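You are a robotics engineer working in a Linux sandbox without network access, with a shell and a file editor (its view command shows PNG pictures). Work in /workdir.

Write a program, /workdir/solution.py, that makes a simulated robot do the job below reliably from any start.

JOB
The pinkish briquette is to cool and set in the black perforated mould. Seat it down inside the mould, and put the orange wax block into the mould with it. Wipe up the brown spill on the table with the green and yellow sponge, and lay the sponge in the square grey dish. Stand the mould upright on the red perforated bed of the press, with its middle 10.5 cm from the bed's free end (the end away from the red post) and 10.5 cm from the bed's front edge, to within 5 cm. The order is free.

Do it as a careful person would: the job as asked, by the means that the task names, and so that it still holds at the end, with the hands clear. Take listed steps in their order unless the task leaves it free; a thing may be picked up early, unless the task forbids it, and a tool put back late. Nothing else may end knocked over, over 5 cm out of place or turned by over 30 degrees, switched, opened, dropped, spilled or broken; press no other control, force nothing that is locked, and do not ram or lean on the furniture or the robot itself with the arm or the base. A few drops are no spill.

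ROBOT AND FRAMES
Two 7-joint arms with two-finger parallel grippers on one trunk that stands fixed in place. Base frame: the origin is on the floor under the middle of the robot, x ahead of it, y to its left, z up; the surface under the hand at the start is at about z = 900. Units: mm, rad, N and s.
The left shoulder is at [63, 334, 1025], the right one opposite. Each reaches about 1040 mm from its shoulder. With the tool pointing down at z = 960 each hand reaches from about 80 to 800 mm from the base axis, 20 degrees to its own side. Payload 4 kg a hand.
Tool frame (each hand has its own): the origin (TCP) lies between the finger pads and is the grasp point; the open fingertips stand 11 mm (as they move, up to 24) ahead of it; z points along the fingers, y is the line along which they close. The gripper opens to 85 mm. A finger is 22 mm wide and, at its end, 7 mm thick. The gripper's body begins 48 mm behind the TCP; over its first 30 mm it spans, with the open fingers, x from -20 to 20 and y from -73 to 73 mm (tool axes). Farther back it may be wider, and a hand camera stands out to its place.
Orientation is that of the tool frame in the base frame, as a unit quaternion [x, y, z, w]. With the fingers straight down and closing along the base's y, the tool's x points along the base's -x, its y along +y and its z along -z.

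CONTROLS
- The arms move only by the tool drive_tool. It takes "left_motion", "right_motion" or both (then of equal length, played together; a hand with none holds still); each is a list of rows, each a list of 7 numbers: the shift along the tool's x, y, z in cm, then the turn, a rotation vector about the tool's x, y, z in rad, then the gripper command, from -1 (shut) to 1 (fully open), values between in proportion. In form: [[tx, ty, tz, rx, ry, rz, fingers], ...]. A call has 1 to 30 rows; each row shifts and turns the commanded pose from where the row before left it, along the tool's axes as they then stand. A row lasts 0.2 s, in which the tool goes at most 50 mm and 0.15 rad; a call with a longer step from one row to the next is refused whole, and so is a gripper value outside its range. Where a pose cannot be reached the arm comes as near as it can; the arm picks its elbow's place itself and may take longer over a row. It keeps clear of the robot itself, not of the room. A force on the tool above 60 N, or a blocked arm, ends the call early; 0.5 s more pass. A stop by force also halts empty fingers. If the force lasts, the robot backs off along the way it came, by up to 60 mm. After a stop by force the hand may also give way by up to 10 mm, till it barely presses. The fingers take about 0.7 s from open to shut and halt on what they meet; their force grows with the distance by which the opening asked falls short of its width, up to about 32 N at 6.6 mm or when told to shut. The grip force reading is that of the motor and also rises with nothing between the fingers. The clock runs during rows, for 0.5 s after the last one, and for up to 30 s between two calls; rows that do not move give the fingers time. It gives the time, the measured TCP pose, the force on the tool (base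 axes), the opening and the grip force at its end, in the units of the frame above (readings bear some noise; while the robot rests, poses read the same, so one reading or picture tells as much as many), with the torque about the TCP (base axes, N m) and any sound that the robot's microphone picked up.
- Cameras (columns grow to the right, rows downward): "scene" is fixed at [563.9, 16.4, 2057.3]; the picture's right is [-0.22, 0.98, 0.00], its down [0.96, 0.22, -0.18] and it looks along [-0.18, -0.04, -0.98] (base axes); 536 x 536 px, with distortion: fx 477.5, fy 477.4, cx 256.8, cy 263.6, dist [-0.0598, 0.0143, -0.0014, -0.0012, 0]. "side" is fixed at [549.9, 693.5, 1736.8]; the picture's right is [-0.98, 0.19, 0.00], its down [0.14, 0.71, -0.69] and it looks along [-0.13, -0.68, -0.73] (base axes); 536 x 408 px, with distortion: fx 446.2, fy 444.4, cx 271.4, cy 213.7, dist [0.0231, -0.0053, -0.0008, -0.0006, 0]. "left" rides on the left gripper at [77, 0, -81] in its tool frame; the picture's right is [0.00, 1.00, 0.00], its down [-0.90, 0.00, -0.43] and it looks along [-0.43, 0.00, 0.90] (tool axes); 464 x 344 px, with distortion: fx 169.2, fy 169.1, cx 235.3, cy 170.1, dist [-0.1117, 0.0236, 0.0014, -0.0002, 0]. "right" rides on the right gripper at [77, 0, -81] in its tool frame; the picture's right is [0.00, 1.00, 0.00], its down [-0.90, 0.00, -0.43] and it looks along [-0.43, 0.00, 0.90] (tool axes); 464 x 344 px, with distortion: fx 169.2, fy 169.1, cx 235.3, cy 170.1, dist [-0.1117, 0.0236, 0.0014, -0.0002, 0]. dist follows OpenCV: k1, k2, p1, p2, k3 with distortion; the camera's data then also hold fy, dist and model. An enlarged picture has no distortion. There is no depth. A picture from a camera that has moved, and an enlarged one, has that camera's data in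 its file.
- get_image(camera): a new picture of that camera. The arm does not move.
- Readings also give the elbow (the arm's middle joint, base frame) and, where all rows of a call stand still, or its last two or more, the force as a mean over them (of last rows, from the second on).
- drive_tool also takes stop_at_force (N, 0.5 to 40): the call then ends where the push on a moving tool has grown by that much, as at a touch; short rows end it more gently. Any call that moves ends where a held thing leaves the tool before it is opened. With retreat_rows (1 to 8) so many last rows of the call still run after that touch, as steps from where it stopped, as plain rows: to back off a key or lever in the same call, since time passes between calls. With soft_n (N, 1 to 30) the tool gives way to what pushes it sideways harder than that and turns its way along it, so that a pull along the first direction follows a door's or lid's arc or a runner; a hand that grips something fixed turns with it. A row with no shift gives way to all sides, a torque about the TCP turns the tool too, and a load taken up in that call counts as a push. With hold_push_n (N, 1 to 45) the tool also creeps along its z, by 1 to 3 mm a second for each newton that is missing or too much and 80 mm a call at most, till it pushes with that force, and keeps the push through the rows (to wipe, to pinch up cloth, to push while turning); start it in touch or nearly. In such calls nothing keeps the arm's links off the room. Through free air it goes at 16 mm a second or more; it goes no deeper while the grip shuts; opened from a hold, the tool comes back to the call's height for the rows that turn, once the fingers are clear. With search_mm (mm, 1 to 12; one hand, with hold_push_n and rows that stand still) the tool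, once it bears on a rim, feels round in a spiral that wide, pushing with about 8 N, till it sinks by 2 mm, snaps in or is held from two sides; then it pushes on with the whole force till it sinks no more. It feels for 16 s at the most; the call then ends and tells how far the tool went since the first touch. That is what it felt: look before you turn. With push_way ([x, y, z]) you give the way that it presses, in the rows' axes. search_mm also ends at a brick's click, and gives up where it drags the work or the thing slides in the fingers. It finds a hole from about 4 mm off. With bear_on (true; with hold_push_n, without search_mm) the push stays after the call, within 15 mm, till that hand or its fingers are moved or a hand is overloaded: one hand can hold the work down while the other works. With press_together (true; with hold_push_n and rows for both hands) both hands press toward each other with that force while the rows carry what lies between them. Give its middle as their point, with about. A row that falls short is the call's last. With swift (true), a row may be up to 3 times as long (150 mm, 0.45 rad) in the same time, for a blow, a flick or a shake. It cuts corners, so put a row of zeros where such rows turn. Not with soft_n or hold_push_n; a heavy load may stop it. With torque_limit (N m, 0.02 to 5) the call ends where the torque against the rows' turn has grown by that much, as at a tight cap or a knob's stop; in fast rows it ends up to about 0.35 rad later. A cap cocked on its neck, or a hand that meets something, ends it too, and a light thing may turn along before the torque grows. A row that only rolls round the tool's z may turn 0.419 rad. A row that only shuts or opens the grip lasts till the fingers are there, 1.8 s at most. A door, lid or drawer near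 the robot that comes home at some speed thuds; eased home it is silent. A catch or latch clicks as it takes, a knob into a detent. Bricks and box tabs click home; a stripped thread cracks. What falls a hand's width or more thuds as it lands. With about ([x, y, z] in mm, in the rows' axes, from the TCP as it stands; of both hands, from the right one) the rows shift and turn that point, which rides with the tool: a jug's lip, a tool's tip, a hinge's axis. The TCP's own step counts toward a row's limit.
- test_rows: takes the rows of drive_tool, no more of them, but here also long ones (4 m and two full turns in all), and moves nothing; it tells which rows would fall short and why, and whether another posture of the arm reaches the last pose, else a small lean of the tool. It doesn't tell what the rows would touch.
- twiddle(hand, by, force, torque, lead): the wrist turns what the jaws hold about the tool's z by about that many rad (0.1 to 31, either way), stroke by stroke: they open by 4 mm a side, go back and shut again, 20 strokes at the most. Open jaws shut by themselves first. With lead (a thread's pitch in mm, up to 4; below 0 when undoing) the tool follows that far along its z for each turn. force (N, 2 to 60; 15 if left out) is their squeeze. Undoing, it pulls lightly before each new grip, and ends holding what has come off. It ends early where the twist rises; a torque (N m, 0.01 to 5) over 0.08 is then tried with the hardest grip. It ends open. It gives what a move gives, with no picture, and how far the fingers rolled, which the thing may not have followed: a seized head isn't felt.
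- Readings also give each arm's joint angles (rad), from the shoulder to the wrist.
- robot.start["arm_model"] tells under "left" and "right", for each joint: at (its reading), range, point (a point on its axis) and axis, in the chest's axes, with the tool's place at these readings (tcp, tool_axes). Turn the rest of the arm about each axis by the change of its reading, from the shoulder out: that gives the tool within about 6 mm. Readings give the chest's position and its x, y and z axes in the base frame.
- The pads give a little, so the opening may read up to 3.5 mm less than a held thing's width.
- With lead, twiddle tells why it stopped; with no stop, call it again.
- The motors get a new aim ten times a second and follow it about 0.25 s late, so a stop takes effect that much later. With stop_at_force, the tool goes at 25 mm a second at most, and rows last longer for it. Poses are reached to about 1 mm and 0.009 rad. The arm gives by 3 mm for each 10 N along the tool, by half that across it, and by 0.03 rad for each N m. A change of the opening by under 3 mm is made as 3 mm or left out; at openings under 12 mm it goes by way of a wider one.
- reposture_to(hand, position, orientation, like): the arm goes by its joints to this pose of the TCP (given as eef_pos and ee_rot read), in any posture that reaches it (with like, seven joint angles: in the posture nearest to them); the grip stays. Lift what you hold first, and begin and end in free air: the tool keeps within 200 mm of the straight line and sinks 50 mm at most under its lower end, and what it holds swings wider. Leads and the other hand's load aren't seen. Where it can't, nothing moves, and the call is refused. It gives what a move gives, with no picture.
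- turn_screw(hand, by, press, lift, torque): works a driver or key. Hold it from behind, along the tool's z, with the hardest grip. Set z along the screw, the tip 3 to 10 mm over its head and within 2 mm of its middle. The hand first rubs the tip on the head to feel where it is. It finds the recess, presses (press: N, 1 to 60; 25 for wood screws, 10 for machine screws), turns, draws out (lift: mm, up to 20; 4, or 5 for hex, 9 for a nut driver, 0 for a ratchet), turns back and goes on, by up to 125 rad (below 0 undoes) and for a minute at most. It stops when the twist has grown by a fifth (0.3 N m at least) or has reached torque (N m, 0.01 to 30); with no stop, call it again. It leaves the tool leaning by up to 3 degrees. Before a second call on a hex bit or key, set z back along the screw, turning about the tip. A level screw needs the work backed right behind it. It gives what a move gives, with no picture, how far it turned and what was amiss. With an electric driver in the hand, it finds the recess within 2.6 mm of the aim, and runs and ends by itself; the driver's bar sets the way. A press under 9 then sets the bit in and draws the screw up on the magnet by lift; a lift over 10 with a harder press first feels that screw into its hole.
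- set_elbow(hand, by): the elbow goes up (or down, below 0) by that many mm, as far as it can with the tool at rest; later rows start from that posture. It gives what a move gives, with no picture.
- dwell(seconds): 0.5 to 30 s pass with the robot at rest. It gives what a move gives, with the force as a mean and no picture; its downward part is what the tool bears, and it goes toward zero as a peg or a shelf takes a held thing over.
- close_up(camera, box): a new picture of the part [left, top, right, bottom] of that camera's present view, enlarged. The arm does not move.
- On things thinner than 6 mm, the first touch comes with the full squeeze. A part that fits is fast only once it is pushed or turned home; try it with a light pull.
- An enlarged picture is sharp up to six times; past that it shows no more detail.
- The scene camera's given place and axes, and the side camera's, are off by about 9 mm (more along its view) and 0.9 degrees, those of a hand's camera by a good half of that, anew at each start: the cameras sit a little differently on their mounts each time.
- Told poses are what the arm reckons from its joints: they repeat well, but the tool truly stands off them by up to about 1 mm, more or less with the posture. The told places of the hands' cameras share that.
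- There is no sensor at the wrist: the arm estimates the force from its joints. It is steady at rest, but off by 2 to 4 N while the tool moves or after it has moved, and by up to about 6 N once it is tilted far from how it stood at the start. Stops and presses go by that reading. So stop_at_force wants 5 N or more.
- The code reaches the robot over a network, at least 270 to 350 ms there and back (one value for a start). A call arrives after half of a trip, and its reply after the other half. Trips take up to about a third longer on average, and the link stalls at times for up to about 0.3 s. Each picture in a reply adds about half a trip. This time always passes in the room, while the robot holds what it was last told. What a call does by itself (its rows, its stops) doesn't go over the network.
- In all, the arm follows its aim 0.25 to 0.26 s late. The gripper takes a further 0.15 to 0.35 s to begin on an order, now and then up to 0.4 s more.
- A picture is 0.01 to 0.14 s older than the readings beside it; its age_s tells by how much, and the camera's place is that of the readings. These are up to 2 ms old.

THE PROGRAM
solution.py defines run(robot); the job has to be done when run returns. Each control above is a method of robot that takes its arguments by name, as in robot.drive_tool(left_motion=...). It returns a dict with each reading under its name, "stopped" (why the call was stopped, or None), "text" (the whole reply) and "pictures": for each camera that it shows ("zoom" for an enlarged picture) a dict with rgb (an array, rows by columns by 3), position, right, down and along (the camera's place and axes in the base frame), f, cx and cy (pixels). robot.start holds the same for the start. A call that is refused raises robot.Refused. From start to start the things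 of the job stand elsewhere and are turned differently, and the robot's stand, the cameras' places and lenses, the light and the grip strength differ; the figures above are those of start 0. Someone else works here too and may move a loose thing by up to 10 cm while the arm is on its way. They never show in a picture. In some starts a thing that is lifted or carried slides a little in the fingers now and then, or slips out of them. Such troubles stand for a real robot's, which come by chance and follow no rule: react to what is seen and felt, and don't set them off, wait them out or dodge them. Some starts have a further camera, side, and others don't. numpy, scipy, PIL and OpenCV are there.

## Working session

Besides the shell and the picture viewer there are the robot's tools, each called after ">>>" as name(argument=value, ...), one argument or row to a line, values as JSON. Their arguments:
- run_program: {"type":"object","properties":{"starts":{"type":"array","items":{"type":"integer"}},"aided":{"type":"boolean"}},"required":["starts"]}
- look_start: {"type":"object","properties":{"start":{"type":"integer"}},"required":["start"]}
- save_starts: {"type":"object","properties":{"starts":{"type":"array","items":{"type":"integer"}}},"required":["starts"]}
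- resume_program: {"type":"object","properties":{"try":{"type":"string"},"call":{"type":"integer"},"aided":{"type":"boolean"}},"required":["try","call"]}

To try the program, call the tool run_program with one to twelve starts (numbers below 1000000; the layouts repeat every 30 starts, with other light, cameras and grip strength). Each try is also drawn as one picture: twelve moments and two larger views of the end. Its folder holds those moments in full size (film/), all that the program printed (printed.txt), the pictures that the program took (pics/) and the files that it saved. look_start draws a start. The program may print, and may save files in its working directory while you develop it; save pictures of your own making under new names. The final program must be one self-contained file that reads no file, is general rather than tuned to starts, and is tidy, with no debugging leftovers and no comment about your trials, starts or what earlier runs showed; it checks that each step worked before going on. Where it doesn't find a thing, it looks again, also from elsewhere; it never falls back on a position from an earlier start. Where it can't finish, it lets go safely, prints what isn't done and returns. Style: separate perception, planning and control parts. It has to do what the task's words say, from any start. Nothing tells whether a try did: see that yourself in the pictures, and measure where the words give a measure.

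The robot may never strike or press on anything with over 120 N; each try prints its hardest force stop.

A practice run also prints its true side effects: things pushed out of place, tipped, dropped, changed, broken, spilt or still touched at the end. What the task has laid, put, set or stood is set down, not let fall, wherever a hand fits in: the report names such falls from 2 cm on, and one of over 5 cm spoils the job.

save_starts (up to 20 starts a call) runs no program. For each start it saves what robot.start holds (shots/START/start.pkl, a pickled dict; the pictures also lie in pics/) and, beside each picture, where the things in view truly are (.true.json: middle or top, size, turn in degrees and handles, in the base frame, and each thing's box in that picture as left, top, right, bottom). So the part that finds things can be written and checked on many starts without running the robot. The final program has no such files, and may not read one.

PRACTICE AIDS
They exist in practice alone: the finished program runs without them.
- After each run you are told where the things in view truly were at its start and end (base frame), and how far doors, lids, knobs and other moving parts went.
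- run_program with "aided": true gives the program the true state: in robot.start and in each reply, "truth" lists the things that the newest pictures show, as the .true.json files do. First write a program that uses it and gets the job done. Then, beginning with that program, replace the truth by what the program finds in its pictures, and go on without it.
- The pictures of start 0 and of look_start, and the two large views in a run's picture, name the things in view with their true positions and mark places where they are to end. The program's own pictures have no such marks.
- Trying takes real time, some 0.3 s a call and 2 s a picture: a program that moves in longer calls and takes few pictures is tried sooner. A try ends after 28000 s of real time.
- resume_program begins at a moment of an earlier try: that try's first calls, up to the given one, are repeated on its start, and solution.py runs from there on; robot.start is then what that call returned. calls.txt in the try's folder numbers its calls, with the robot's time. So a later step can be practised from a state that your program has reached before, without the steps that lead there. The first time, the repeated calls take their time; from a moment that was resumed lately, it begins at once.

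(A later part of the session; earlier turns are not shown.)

View /workdir/dev/m.png

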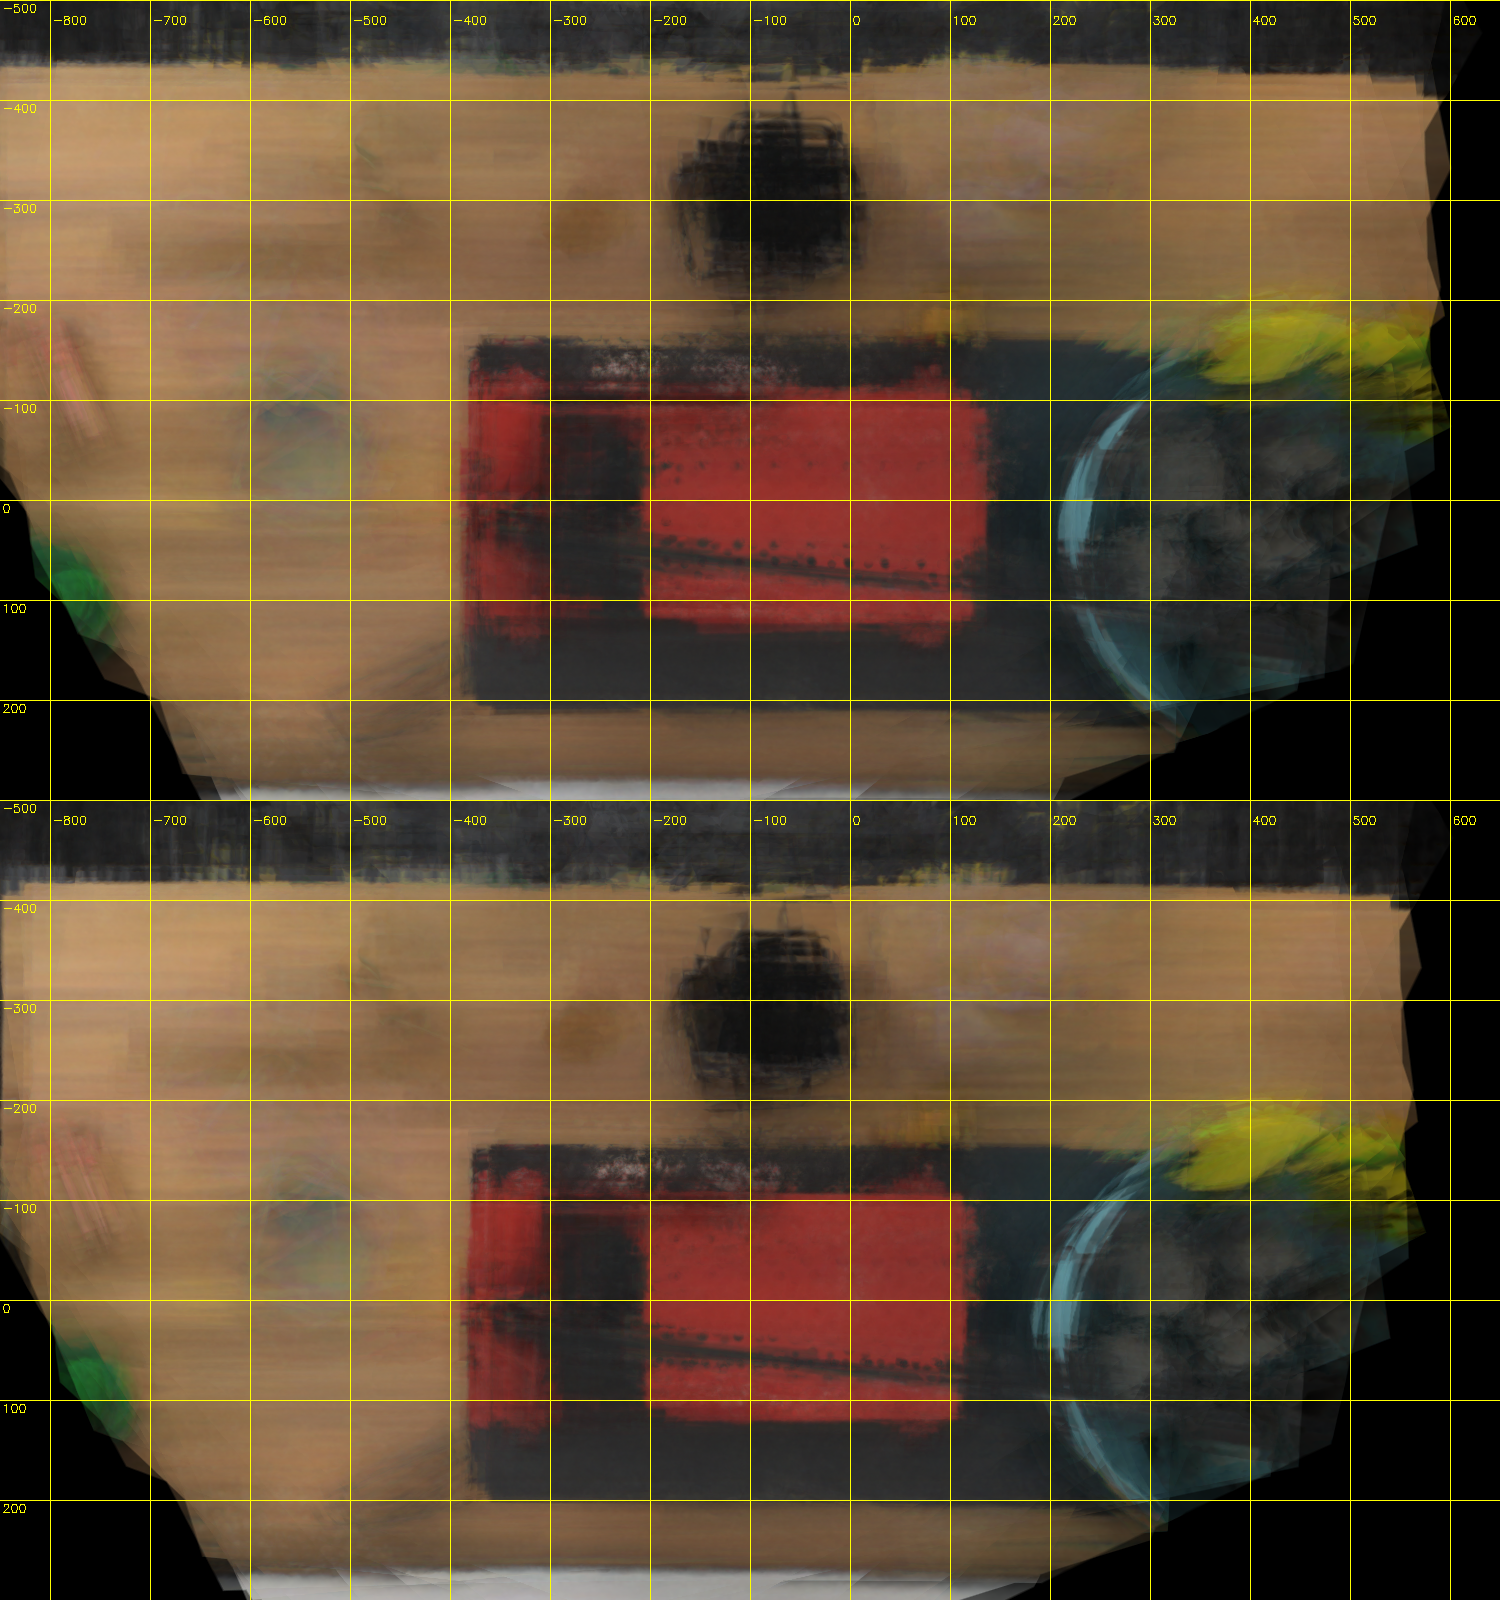

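```bash
cd /workdir; ls; ls dev runs shots; cat dev/lib1.py; cat dev/quiet.py; cat dev/data.py
```

```text
dev
pics
runs
shots
solution.py
start0
dev:
data.py
e1.py
e2.py
e3.py
e4.py
e5.py
lib0.py
lib1.py
m.png
m0.png
m1.png
m2.png
mont.py
quiet.py
tab.py

runs:
002_start0
003_start18
004_start16
005_start16
006_start0
006_start16
007_start0
007_start16
008_start1
008_start2
008_start3
008_start4
008_start5
008_start6
008_start7
008_start8
009_start1
009_start12
009_start5
009_start9

shots:
0
1
10
11
12
13
14
15
16
17
18
19
2
3
4
5
6
7
8
9
import numpy as np, cv2, pickle
from scipy.spatial.transform import Rotation as Rot
np.set_printoptions(precision=1, suppress=True, linewidth=160)
DOWN=np.diag([-1.,1,-1])
def Rz(a): return Rot.from_rotvec([0,0,a]).as_matrix()
def down(yaw, tilt=0.0):
    return Rz(np.radians(yaw))@DOWN@Rot.from_rotvec([0,np.radians(tilt),0]).as_matrix()
def u(a): return np.array([np.cos(np.radians(a)),np.sin(np.radians(a))])
class Arm:
    def __init__(s,robot,side):
        s.robot,s.side=robot,side; s.r=robot.start; s.g=float(np.clip(s.get('opening')/85*2-1,-1,1)); s.yaw=90. if side=="left" else -90.; s.sync()
    def sync(s):
        s.cp,s.cR=s.p,s.R
        y=s.cR[:,1]; a=np.degrees(np.arctan2(-y[0],y[1])); s.yaw=a+360*round((s.yaw-a)/360)
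        M=down(s.yaw).T@s.cR; s.tilt=np.degrees(np.arctan2(M[0,2],M[2,2]))
    @property
    def p(s): return np.array(s.r[s.side+'_eef_pos'])
    @property
    def R(s): return Rot.from_quat(s.r[s.side+'_ee_rot']).as_matrix()
    def get(s,k): return s.r.get(s.side+'_'+k)
    def drive(s,rows,**kw):
        s.r=s.robot.drive_tool(**{s.side+'_motion':[[float(v) for v in r] for r in rows]},**kw)
        if s.r['stopped']: print('  STOP',s.r['stopped'][:200])
        for l in s.r['text'].split('\n'):
            if not l.startswith(('left_','right_','t:','chest','left joints allow','right joints allow','stopped')): print('   >>',l[:300])
        return s.r['stopped']
    def move(s,p=None,yaw=None,tilt=None,step=40,rstep=7.5,tag='',**kw):
        p=s.cp if p is None else np.array(p,float); yaw=s.yaw if yaw is None else yaw; tilt=s.tilt if tilt is None else tilt
        n=int(max(1,np.ceil(np.linalg.norm(p-s.cp)/step),np.ceil(np.hypot(yaw-s.yaw,tilt-s.tilt)/rstep)))
        a=np.r_[s.cp,s.yaw,s.tilt]; b=np.r_[p,yaw,tilt]
        W=[a+(b-a)*(i+1)/n for i in range(n)]
        st=None
        for i in range(0,n,30):
            rows=[]
            for w in W[i:i+30]:
                R=down(w[3],w[4]); rows.append([*(s.cR.T@(w[:3]-s.cp)/10),*Rot.from_matrix(s.cR.T@R).as_rotvec(),s.g]); s.cp,s.cR,s.yaw,s.tilt=w[:3],R,w[3],w[4]
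            st=s.drive(rows,**kw)
            if st or 'hold_push_n' in kw: s.sync()
            if st: break
        s.show(tag+' move err %s %.3f'%(s.p-p,np.linalg.norm(Rot.from_matrix(s.R.T@down(yaw,tilt)).as_rotvec())))
        return st
    def grip(s,mm,n=2,tag=''):
        s.g=float(np.clip(mm/85*2-1,-1,1)); s.drive([[0,0,0,0,0,0,s.g]]*n); s.show(tag+' grip %.1f'%mm)
    def rest(s,tag=''):
        s.drive([[0,0,0,0,0,0,s.g]]*3); s.show(tag+' rest')
    def show(s,tag):
        print('t=%.1f'%s.r['t'],s.side[0],tag,'p',s.p,'F',s.get('mean force') or s.get('wrist_force'),'T',s.get('wrist_torque'),'open',s.get('opening'),s.get('grasp_force'),'q',np.round(s.get('joint angles'),1))
def truth(robot,name,cams=('scene','side','left','right')):
  for cam in cams:
    r=robot.get_image(camera=cam)
    for t in r['truth']:
        if name in t['name']:
            print('     truth',{k:v for k,v in t.items() if k in('name','centre','yaw','tilt','corners','top_z')}); return t
def proj(pic,P):
    d=np.atleast_2d(P)-pic['position']
    x=d@pic['right']/(d@pic['along']); y=d@pic['down']/(d@pic['along'])
    if 'dist' in pic:
        k1,k2,p1,p2,k3=pic['dist']; r2=x*x+y*y; k=1+k1*r2+k2*r2*r2
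        x,y=x*k+2*p1*x*y+p2*(r2+2*x*x), y*k+p1*(r2+2*y*y)+2*p2*x*y
    return np.c_[pic['f']*x+pic['cx'],pic.get('fy',pic['f'])*y+pic['cy']]
def zoom(robot,cam,P,half=60):
    pic=robot.start['pictures'][cam]
    u,v=proj(pic,np.array(P,float))[0]
    h,w=pic['rgb'].shape[:2]
    return robot.close_up(camera=cam,box=[int(max(0,u-half)),int(max(0,v-half)),int(min(w,u+half)),int(min(h,v+half))])
def body(t):
    c=np.array(t['centre'][:2]); d=-u(t['yaw'])
    return c-20*d, t['yaw'], d
def near(a,ref,per=180): return a+per*round((ref-a)/per)
def sponge(t):
    c=np.array(t['corners'])[:,:2]; e=[c[1]-c[0],c[2]-c[1]]; e=max(e,key=np.linalg.norm)
    return np.array(t['centre'][:2]),np.degrees(np.arctan2(e[1],e[0]))
_log=open('log.txt','w')
import builtins
def print(*a,**k):
    builtins.print(*a,file=_log,flush=True)
import json,glob,pickle,numpy as np,cv2,os
from scipy.spatial.transform import Rotation as Rot
def load_pic(png):
    d=json.load(open(png[:-4]+'.json')); p={k:(np.array(v) if isinstance(v,list) else v) for k,v in d.items()}
    p['rgb']=cv2.imread(png)[:,:,::-1].copy(); return p
def shot(i):
    s=pickle.load(open(f'/workdir/shots/{i}/start.pkl','rb'))
    th={}
    for f in glob.glob(f'/workdir/shots/{i}/pics/*.true.json'):
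        for t in json.load(open(f))['things']: th[t['name']]=t
    if 'pictures' not in s: s['pictures']={c:s[c] for c in('scene','left','right','side') if c in s}
    return s,th
def proj(pic,P):
    d=P-pic['position']; z=d@pic['along']
    x=d@pic['right']/z; y=d@pic['down']/z
    if 'dist' in pic:
        k1,k2,p1,p2,k3=pic['dist']; r2=x*x+y*y; k=1+k1*r2+k2*r2*r2
        x,y=x*k+2*p1*x*y+p2*(r2+2*x*x), y*k+p1*(r2+2*y*y)+2*p2*x*y
    return np.stack([pic['f']*x+pic['cx'],pic.get('fy',pic['f'])*y+pic['cy']],-1)
def ortho(pic,z,x0,x1,y0,y1,res=1.0,img=None):
    X,Y=np.meshgrid(np.arange(x0,x1,res),np.arange(y0,y1,res),indexing='ij')
    uv=proj(pic,np.stack([X,Y,X*0+z],-1)).astype(np.float32)
    return cv2.remap(pic['rgb'] if img is None else img,uv[...,0],uv[...,1],cv2.INTER_LINEAR)
```

```bash
cd /workdir; cat dev/e5.py; cat dev/e4.py; cat dev/mont.py
```

```text
TILT=22
def run(robot):
    L=Arm(robot,'left'); R=Arm(robot,'right')
    T={t['name']:t for t in robot.start['truth']}
    bed=np.array(T['press loading bed']['top'])
    R.move([330,-400,1200],yaw=-60)
    for attempt in range(3):
        c,yaw,d=body(truth(robot,'mould',('left','scene')))
        L.grip(25)
        gy=near(90+yaw,140)
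        L.move([*(c-46*d),1120],gy,TILT)
        c,yaw,d=body(truth(robot,'mould',('left','scene')))
        gy=near(90+yaw,140)
        L.move([*(c-46*d),1045],gy,TILT)
        L.move([*(c-46*d),985],step=5,stop_at_force=8)
        L.grip(0)
        if L.move([*(c-46*d),1055],step=10): continue
        L.rest()
        truth(robot,'mould',('left','scene'))
        off=(Rz(np.radians(180-gy))[:2,:2]@(-46*d))
        mid=np.array([bed[0]-260,120])
        if L.move([*(mid+off),1055],180,step=20,rstep=4): continue
        if L.move([*(bed[:2]+off-[8,0]),1055],180,step=20): 
            L.move([bed[0]-250,150,1150]); continue
        L.rest()
        truth(robot,'mould',('left','scene'))
        L.move([*(bed[:2]+off-[8,0]),1022],step=4,stop_at_force=12)
        L.grip(25)
        L.move([*(bed[:2]+off-[40,0]),1110])
        break
    L.move([bed[0]-250,200,1150])
    L.grip(85)
    for attempt in range(3):
        b=truth(robot,'wet',('left','scene'))
        L.move([*b['centre'][:2],1130],near(90+b['yaw'],120),TILT)
        for k in range(2):
            b=truth(robot,'wet',('left','scene'))
            L.move([*b['centre'][:2],1040-k*50],near(90+b['yaw'],120))
        b=truth(robot,'wet',('left','scene'))
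        gy=near(90+b['yaw'],120)
        back=u(gy)*10   # pad contact centre lies ahead of the TCP
        back=-(down(gy,TILT)@[2,0,8])[:2]
        L.move([*(b['centre'][:2]+back),990],gy)
        L.move([*(b['centre'][:2]+back),957+16.2-14],step=5,stop_at_force=8)
        L.grip(0)
        if L.move([*(b['centre'][:2]+back),1000],step=10): L.grip(85); L.move([*L.cp[:2],1130]); continue
        L.rest()
        truth(robot,'wet',('left','scene'))
        c,yaw,d=body(truth(robot,'mould',('scene','left')))
        gy=near(90+yaw,180)
        back=-(down(gy,TILT)@[2,0,8])[:2]
        if L.move([bed[0]-300,200,1020],step=25) or L.move([bed[0]-260,c[1],1125],gy,step=25) or L.move([*(c+back),1125],gy,step=25):
            L.grip(85); L.move([bed[0]-250,200,1150]); continue
        L.rest()
        robot.get_image(camera='side')
        truth(robot,'wet',('left','scene'))
        c,yaw,d=body(truth(robot,'mould',('left','scene')))
        L.move([*(c+back),1118],near(90+yaw,180))
        L.move([*(c+back),1055],step=5,stop_at_force=6)
        truth(robot,'wet',('left','scene'))
        L.grip(85)
        L.move([*(c+back-[30,0]),1140])
        truth(robot,'wet',('left','scene'))
        break
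    L.move([bed[0]-250,200,1150])
    for attempt in range(3):
        w=truth(robot,'wax b')
        L.grip(65)
        L.move([*w['centre'][:2],1100],near(w['yaw'],100))
        w=truth(robot,'wax b',('left','scene'))
        L.move([*w['centre'][:2],1000],near(w['yaw'],100))
        w=truth(robot,'wax b',('left','scene'))
        back=-(down(L.yaw,TILT)@[2,0,14])[:2]
        L.move([*(w['centre'][:2]+back),960],near(w['yaw'],100))
        L.move([*(w['centre'][:2]+back),928],step=5,stop_at_force=8)
        L.grip(0)
        if L.move([*w['centre'][:2],1100],step=25): continue
        c,yaw,d=body(truth(robot,'mould'))
        if L.move([bed[0]-200,c[1],1100],near(90+yaw,180),step=25) or L.move([*c,1100],step=25): L.move([bed[0]-250,200,1150]); continue
        L.move([*c,1028],step=5,stop_at_force=6)
        L.grip(48)
        L.move([*(c-[30,0]),1130])
        truth(robot,'wax b',('left','scene'))
        break
    L.move([350,300,1200],180,0)
    L.move([300,420,1200],135,0)
    truth(robot,'mould',('scene',))
def run(robot):
    L=Arm(robot,'left'); R=Arm(robot,'right')
    T={t['name']:t for t in robot.start['truth']}
    bed=np.array(T['press loading bed']['top'])
    R.move([330,-400,1200],yaw=-60)
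    b=T['wet paper briquette']
    L.move([*b['centre'][:2],1130],near(90+b['yaw'],100))
    for k in range(2):
        b=truth(robot,'wet',('left','scene'))
        L.move([*b['centre'][:2],1040-k*50],near(90+b['yaw'],100))
    b=truth(robot,'wet',('left','scene'))
    L.move([*b['centre'][:2],990],near(90+b['yaw'],100))
    L.move([*b['centre'][:2],960],step=5,stop_at_force=8)
    L.grip(0)
    L.move([*b['centre'][:2],1080],step=25); L.rest()
    c,yaw,d=body(truth(robot,'mould'))
    L.move([*c,1080],near(90+yaw,135),step=25)
    truth(robot,'wet',('left','scene'))
    c,yaw,d=body(truth(robot,'mould',('left','scene')))
    L.move([*c,1075],near(90+yaw,135))
    L.move([*c,1010],step=5,stop_at_force=6)
    L.grip(85)
    L.move([*c,1100])
    truth(robot,'wet',('left','scene'))
    w=truth(robot,'wax')
    L.grip(65)
    L.move([*w['centre'][:2],1100],near(w['yaw'],100))
    w=truth(robot,'wax',('left','scene'))
    L.move([*w['centre'][:2],1000],near(w['yaw'],100))
    w=truth(robot,'wax',('left','scene'))
    L.move([*w['centre'][:2],960],near(w['yaw'],100))
    L.move([*w['centre'][:2],926],step=5,stop_at_force=8)
    L.grip(0)
    L.move([*w['centre'][:2],1060],step=25)
    c,yaw,d=body(truth(robot,'mould'))
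    L.move([*(c+10*d),1060],near(yaw,135),step=25)
    c,yaw,d=body(truth(robot,'mould',('left','scene')))
    L.move([*(c+10*d),1050],near(yaw,135),step=25)
    L.move([*(c+10*d),985],step=5,stop_at_force=6)
    L.grip(50)
    L.move([*(c+10*d),1100])
    truth(robot,'wax',('left','scene'))
    c,yaw,d=body(truth(robot,'mould',('left','scene')))
    L.grip(22)
    gy=near(90+yaw,140)
    L.move([*(c-46*d),1060],gy,25)
    c,yaw,d=body(truth(robot,'mould',('left','scene')))
    gy=near(90+yaw,140)
    L.move([*(c-46*d),1040],gy,25)
    L.move([*(c-46*d),990],step=5,stop_at_force=8)
    L.grip(0)
    L.move([*(c-46*d),1055],step=15); L.rest()
    truth(robot,'mould',('left','scene'))
    off=(Rz(np.radians(180-gy))[:2,:2]@(-46*d))
    mid=np.array([bed[0]-260,100])
    L.move([*(mid+off),1055],180,step=20,rstep=4)
    L.move([*(bed[:2]+off),1055],180,step=20)
    truth(robot,'mould',('left','scene'))
    robot.get_image(camera='side')
    L.move([*(bed[:2]+off),1025],step=4,stop_at_force=20)
    L.grip(22)
    L.move([*(bed[:2]+off-[30,0]),1100])
    L.move([350,300,1200],180,0)
    L.move([300,420,1200],135,0)
    truth(robot,'mould',('scene',))
    # sponge
    sp=bed[:2]+[-305,-265]
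    zoom(robot,'scene',[*sp,900],50)
    c,a=sponge(truth(robot,'sponge'))
    R.move([*c,1080],near(a,-135))
    c,a=sponge(truth(robot,'sponge',('right','scene')))
    R.move([*c,1000],near(a,-135))
    c,a=sponge(truth(robot,'sponge',('right','scene')))
    R.move([*c,970],near(a,-135))
    R.move([*c,930],step=5,stop_at_force=8)
    R.grip(54); R.grip(48)
    R.move([*c,990],step=25); R.rest()
    truth(robot,'sponge',('right','scene'))
    R.move([*sp,990],-180,step=25)
    R.move([*(sp+[-50,0]),945],-180,step=25)
    R.move([*(sp+[-50,0]),915],step=3,stop_at_force=5); R.rest()
    zoom(robot,'side',[*sp,900],50)
    R.move([*(sp+[50,0]),R.cp[2]],step=10,hold_push_n=6)
    zoom(robot,'side',[*sp,900],50)
    R.move([*(sp+[-50,0]),R.cp[2]],step=10,hold_push_n=6)
    R.move([*(sp+[-50,0]),990])
    zoom(robot,'side',[*sp,900],50)
    truth(robot,'sponge',('right','scene'))
    t=truth(robot,'dish')
    R.move([*t['centre'][:2],990],near(t["yaw"],-150,90),step=25)
    t=truth(robot,'dish',('right','scene'))
    R.move([*t['centre'][:2],970],near(t["yaw"],-150,90),step=25)
    R.move([*t['centre'][:2],925],step=4,stop_at_force=5)
    R.grip(72)
    R.move([*t['centre'][:2],1100])
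    R.move([330,-400,1200],yaw=-60)
    zoom(robot,'scene',[*sp,900],50)
import sys,cv2,numpy as np,glob
def mont(files,out='/workdir/dev/m.png',cols=3,w=536):
    ims=[]
    for f in files:
        im=cv2.imread(f); s=w/im.shape[1]; im=cv2.resize(im,(w,int(im.shape[0]*s)),interpolation=cv2.INTER_AREA if s<1 else cv2.INTER_CUBIC)
        cv2.putText(im,'/'.join(f.split('/')[-3::2]),(4,14),0,0.45,(0,255,255),1); ims.append(im)
    rows=[]
    for i in range(0,len(ims),cols):
        r=ims[i:i+cols]; h=max(a.shape[0] for a in r)
        r=[np.pad(a,((0,h-a.shape[0]),(0,0),(0,0))) for a in r]+[np.zeros((h,w,3),np.uint8)]*(cols-len(r))
        rows.append(np.hstack(r))
    cv2.imwrite(out,np.vstack(rows))
if __name__=='__main__':
    a=sys.argv[1:]; cols=3; w=536
    if a[0].isdigit(): cols=int(a.pop(0))
    if a[0].isdigit(): w=int(a.pop(0))
    mont(a,cols=cols,w=w)
```

View /workdir/start0/pics/000_scene.png

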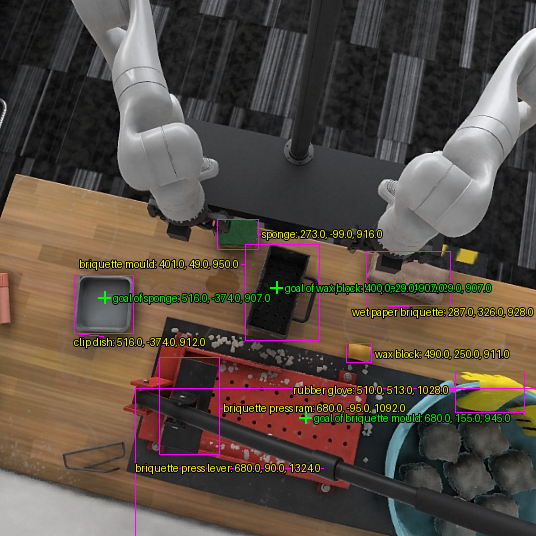

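```bash
cd /workdir; ls shots/0/pics; python3 dev/mont.py 4 480 shots/{0,1,2,3,4,5,6,7,8,9,10,11}/pics/*scene.png; cat shots/3/pics/*scene.true.json | head -c 4000
```

```text
000_left.json
000_left.png
000_left.true.json
000_right.json
000_right.png
000_right.true.json
000_scene.json
000_scene.png
000_scene.true.json
000_side.json
000_side.png
000_side.true.json
{"time_s": 0.0, "things": [{"name": "wet paper briquette", "centre": [328.0, 379.0, 928.0], "size": [80.0, 178.0, 57.0], "yaw": 5.0, "tilt": 0, "foot_top_z": [900.0, 957.0], "box": [367, 147, 437, 206]}, {"name": "briquette mould", "centre": [428.0, 127.0, 950.0], "size": [136.0, 196.0, 100.0], "yaw": -89.0, "tilt": 0, "foot_top_z": [900.0, 1000.0], "handles": [[426.0, 187.0, 980.0]], "box": [286, 202, 359, 292]}, {"name": "wax block", "centre": [540.0, 250.0, 911.0], "size": [50.0, 35.0, 22.0], "yaw": -90.0, "tilt": 0, "foot_top_z": [900.0, 922.0], "box": [372, 259, 397, 279]}, {"name": "sponge", "centre": [512.0, -272.0, 916.0], "corners": [[557.0, -243.0, 903.0], [503.0, -219.0, 903.0], [466.0, -301.0, 917.0], [521.0, -325.0, 903.0]], "top_z": 932.0, "box": [173, 321, 212, 348]}, {"name": "clip dish", "centre": [519.0, -458.0, 912.0], "size": [130.0, 130.0, 25.0], "yaw": 69.0, "tilt": 0, "foot_top_z": [900.0, 925.0], "box": [97, 336, 153, 393]}, {"name": "press loading bed", "top": [730.0, 155.0, 945.0], "size": [200.0, 200.0], "yaw": -90.0}, {"name": "briquette press ram", "centre": [730.0, -95.0, 1092.0], "moves": "slides", "axis": [0.0, 0.0, -1.0], "now": 0.0, "shut_open": [-2.0, 50.0], "box": [264, 356, 326, 444]}, {"name": "briquette press lever", "centre": [730.0, 90.0, 1324.0], "handles": [[730.0, 308.0, 1481.0]], "moves": "turns", "axis": [-1.0, 0.0, 0.0], "pivot": [730.0, -180.0, 1132.0], "now": -0.0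, "shut_open": [0.0, 38.0], "box": [255, 342, 543, 428]}]}
```

View /workdir/dev/m.png

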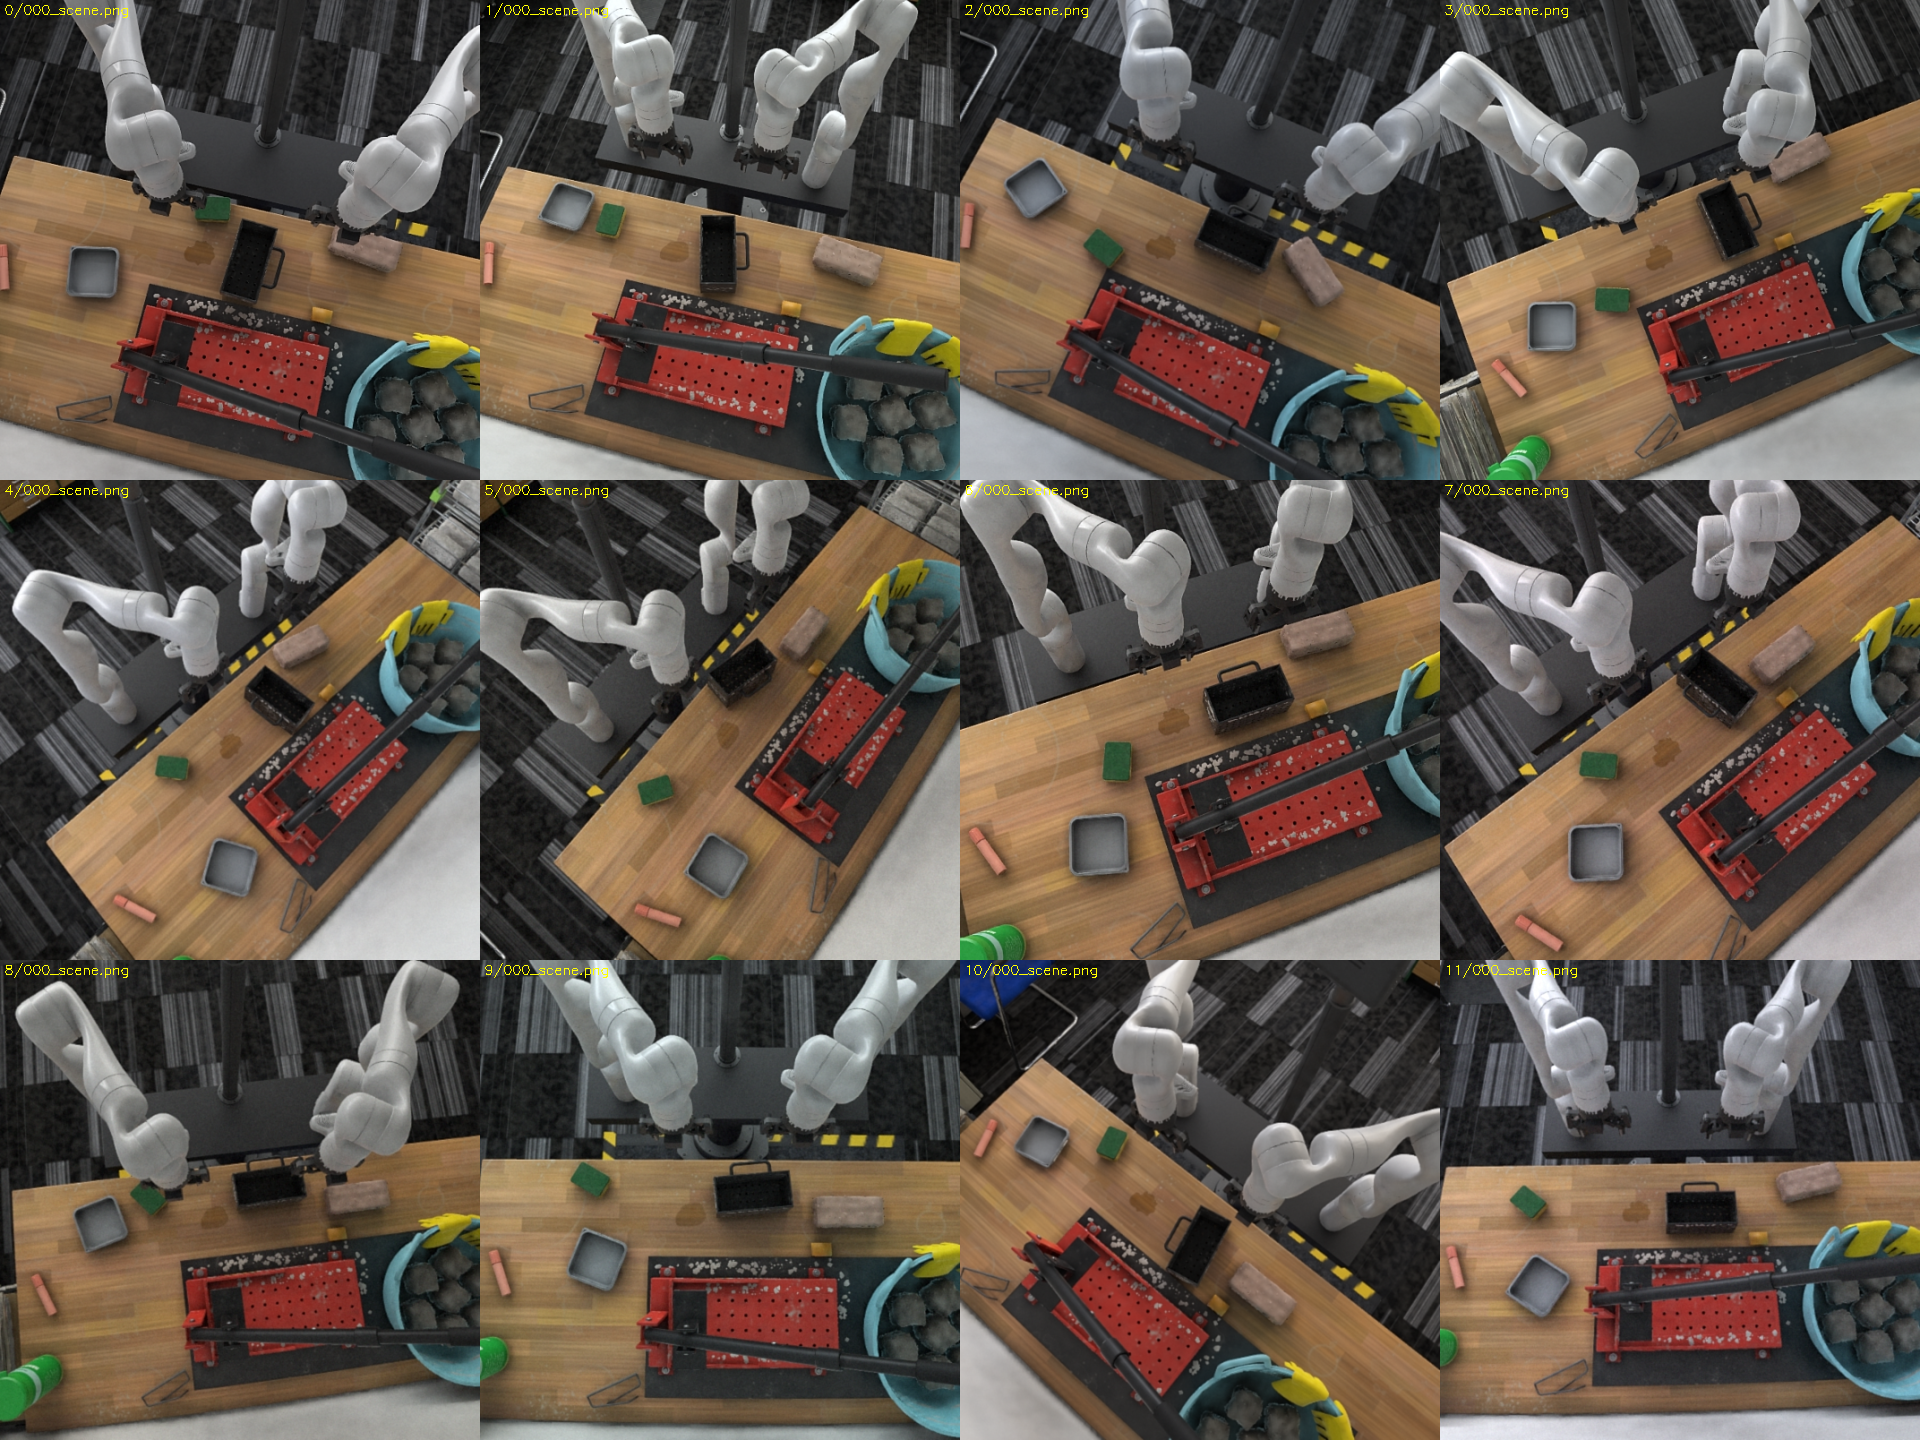

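```bash
cd /workdir; ls runs/009_start9/pics; python3 dev/mont.py 4 464 runs/009_start9/pics/*left.png
```

```text
000_left.json
000_left.png
000_right.json
000_right.png
000_scene.json
000_scene.png
000_side.json
000_side.png
002_left.json
002_left.png
006_left.json
006_left.png
014_left.json
014_left.png
020_left.json
020_left.png
028_left.json
028_left.png
030_left.json
030_left.png
033_left.json
033_left.png
035_left.json
035_left.png
043_left.json
043_left.png
044_scene.json
044_scene.png
050_side.json
050_side.png
051_left.json
051_left.png
053_left.json
053_left.png
057_left.json
057_left.png
060_left.json
060_left.png
063_scene.json
063_scene.png
067_left.json
067_left.png
069_left.json
069_left.png
075_scene.json
075_scene.png
083_left.json
083_left.png
087_scene.json
087_scene.png
```

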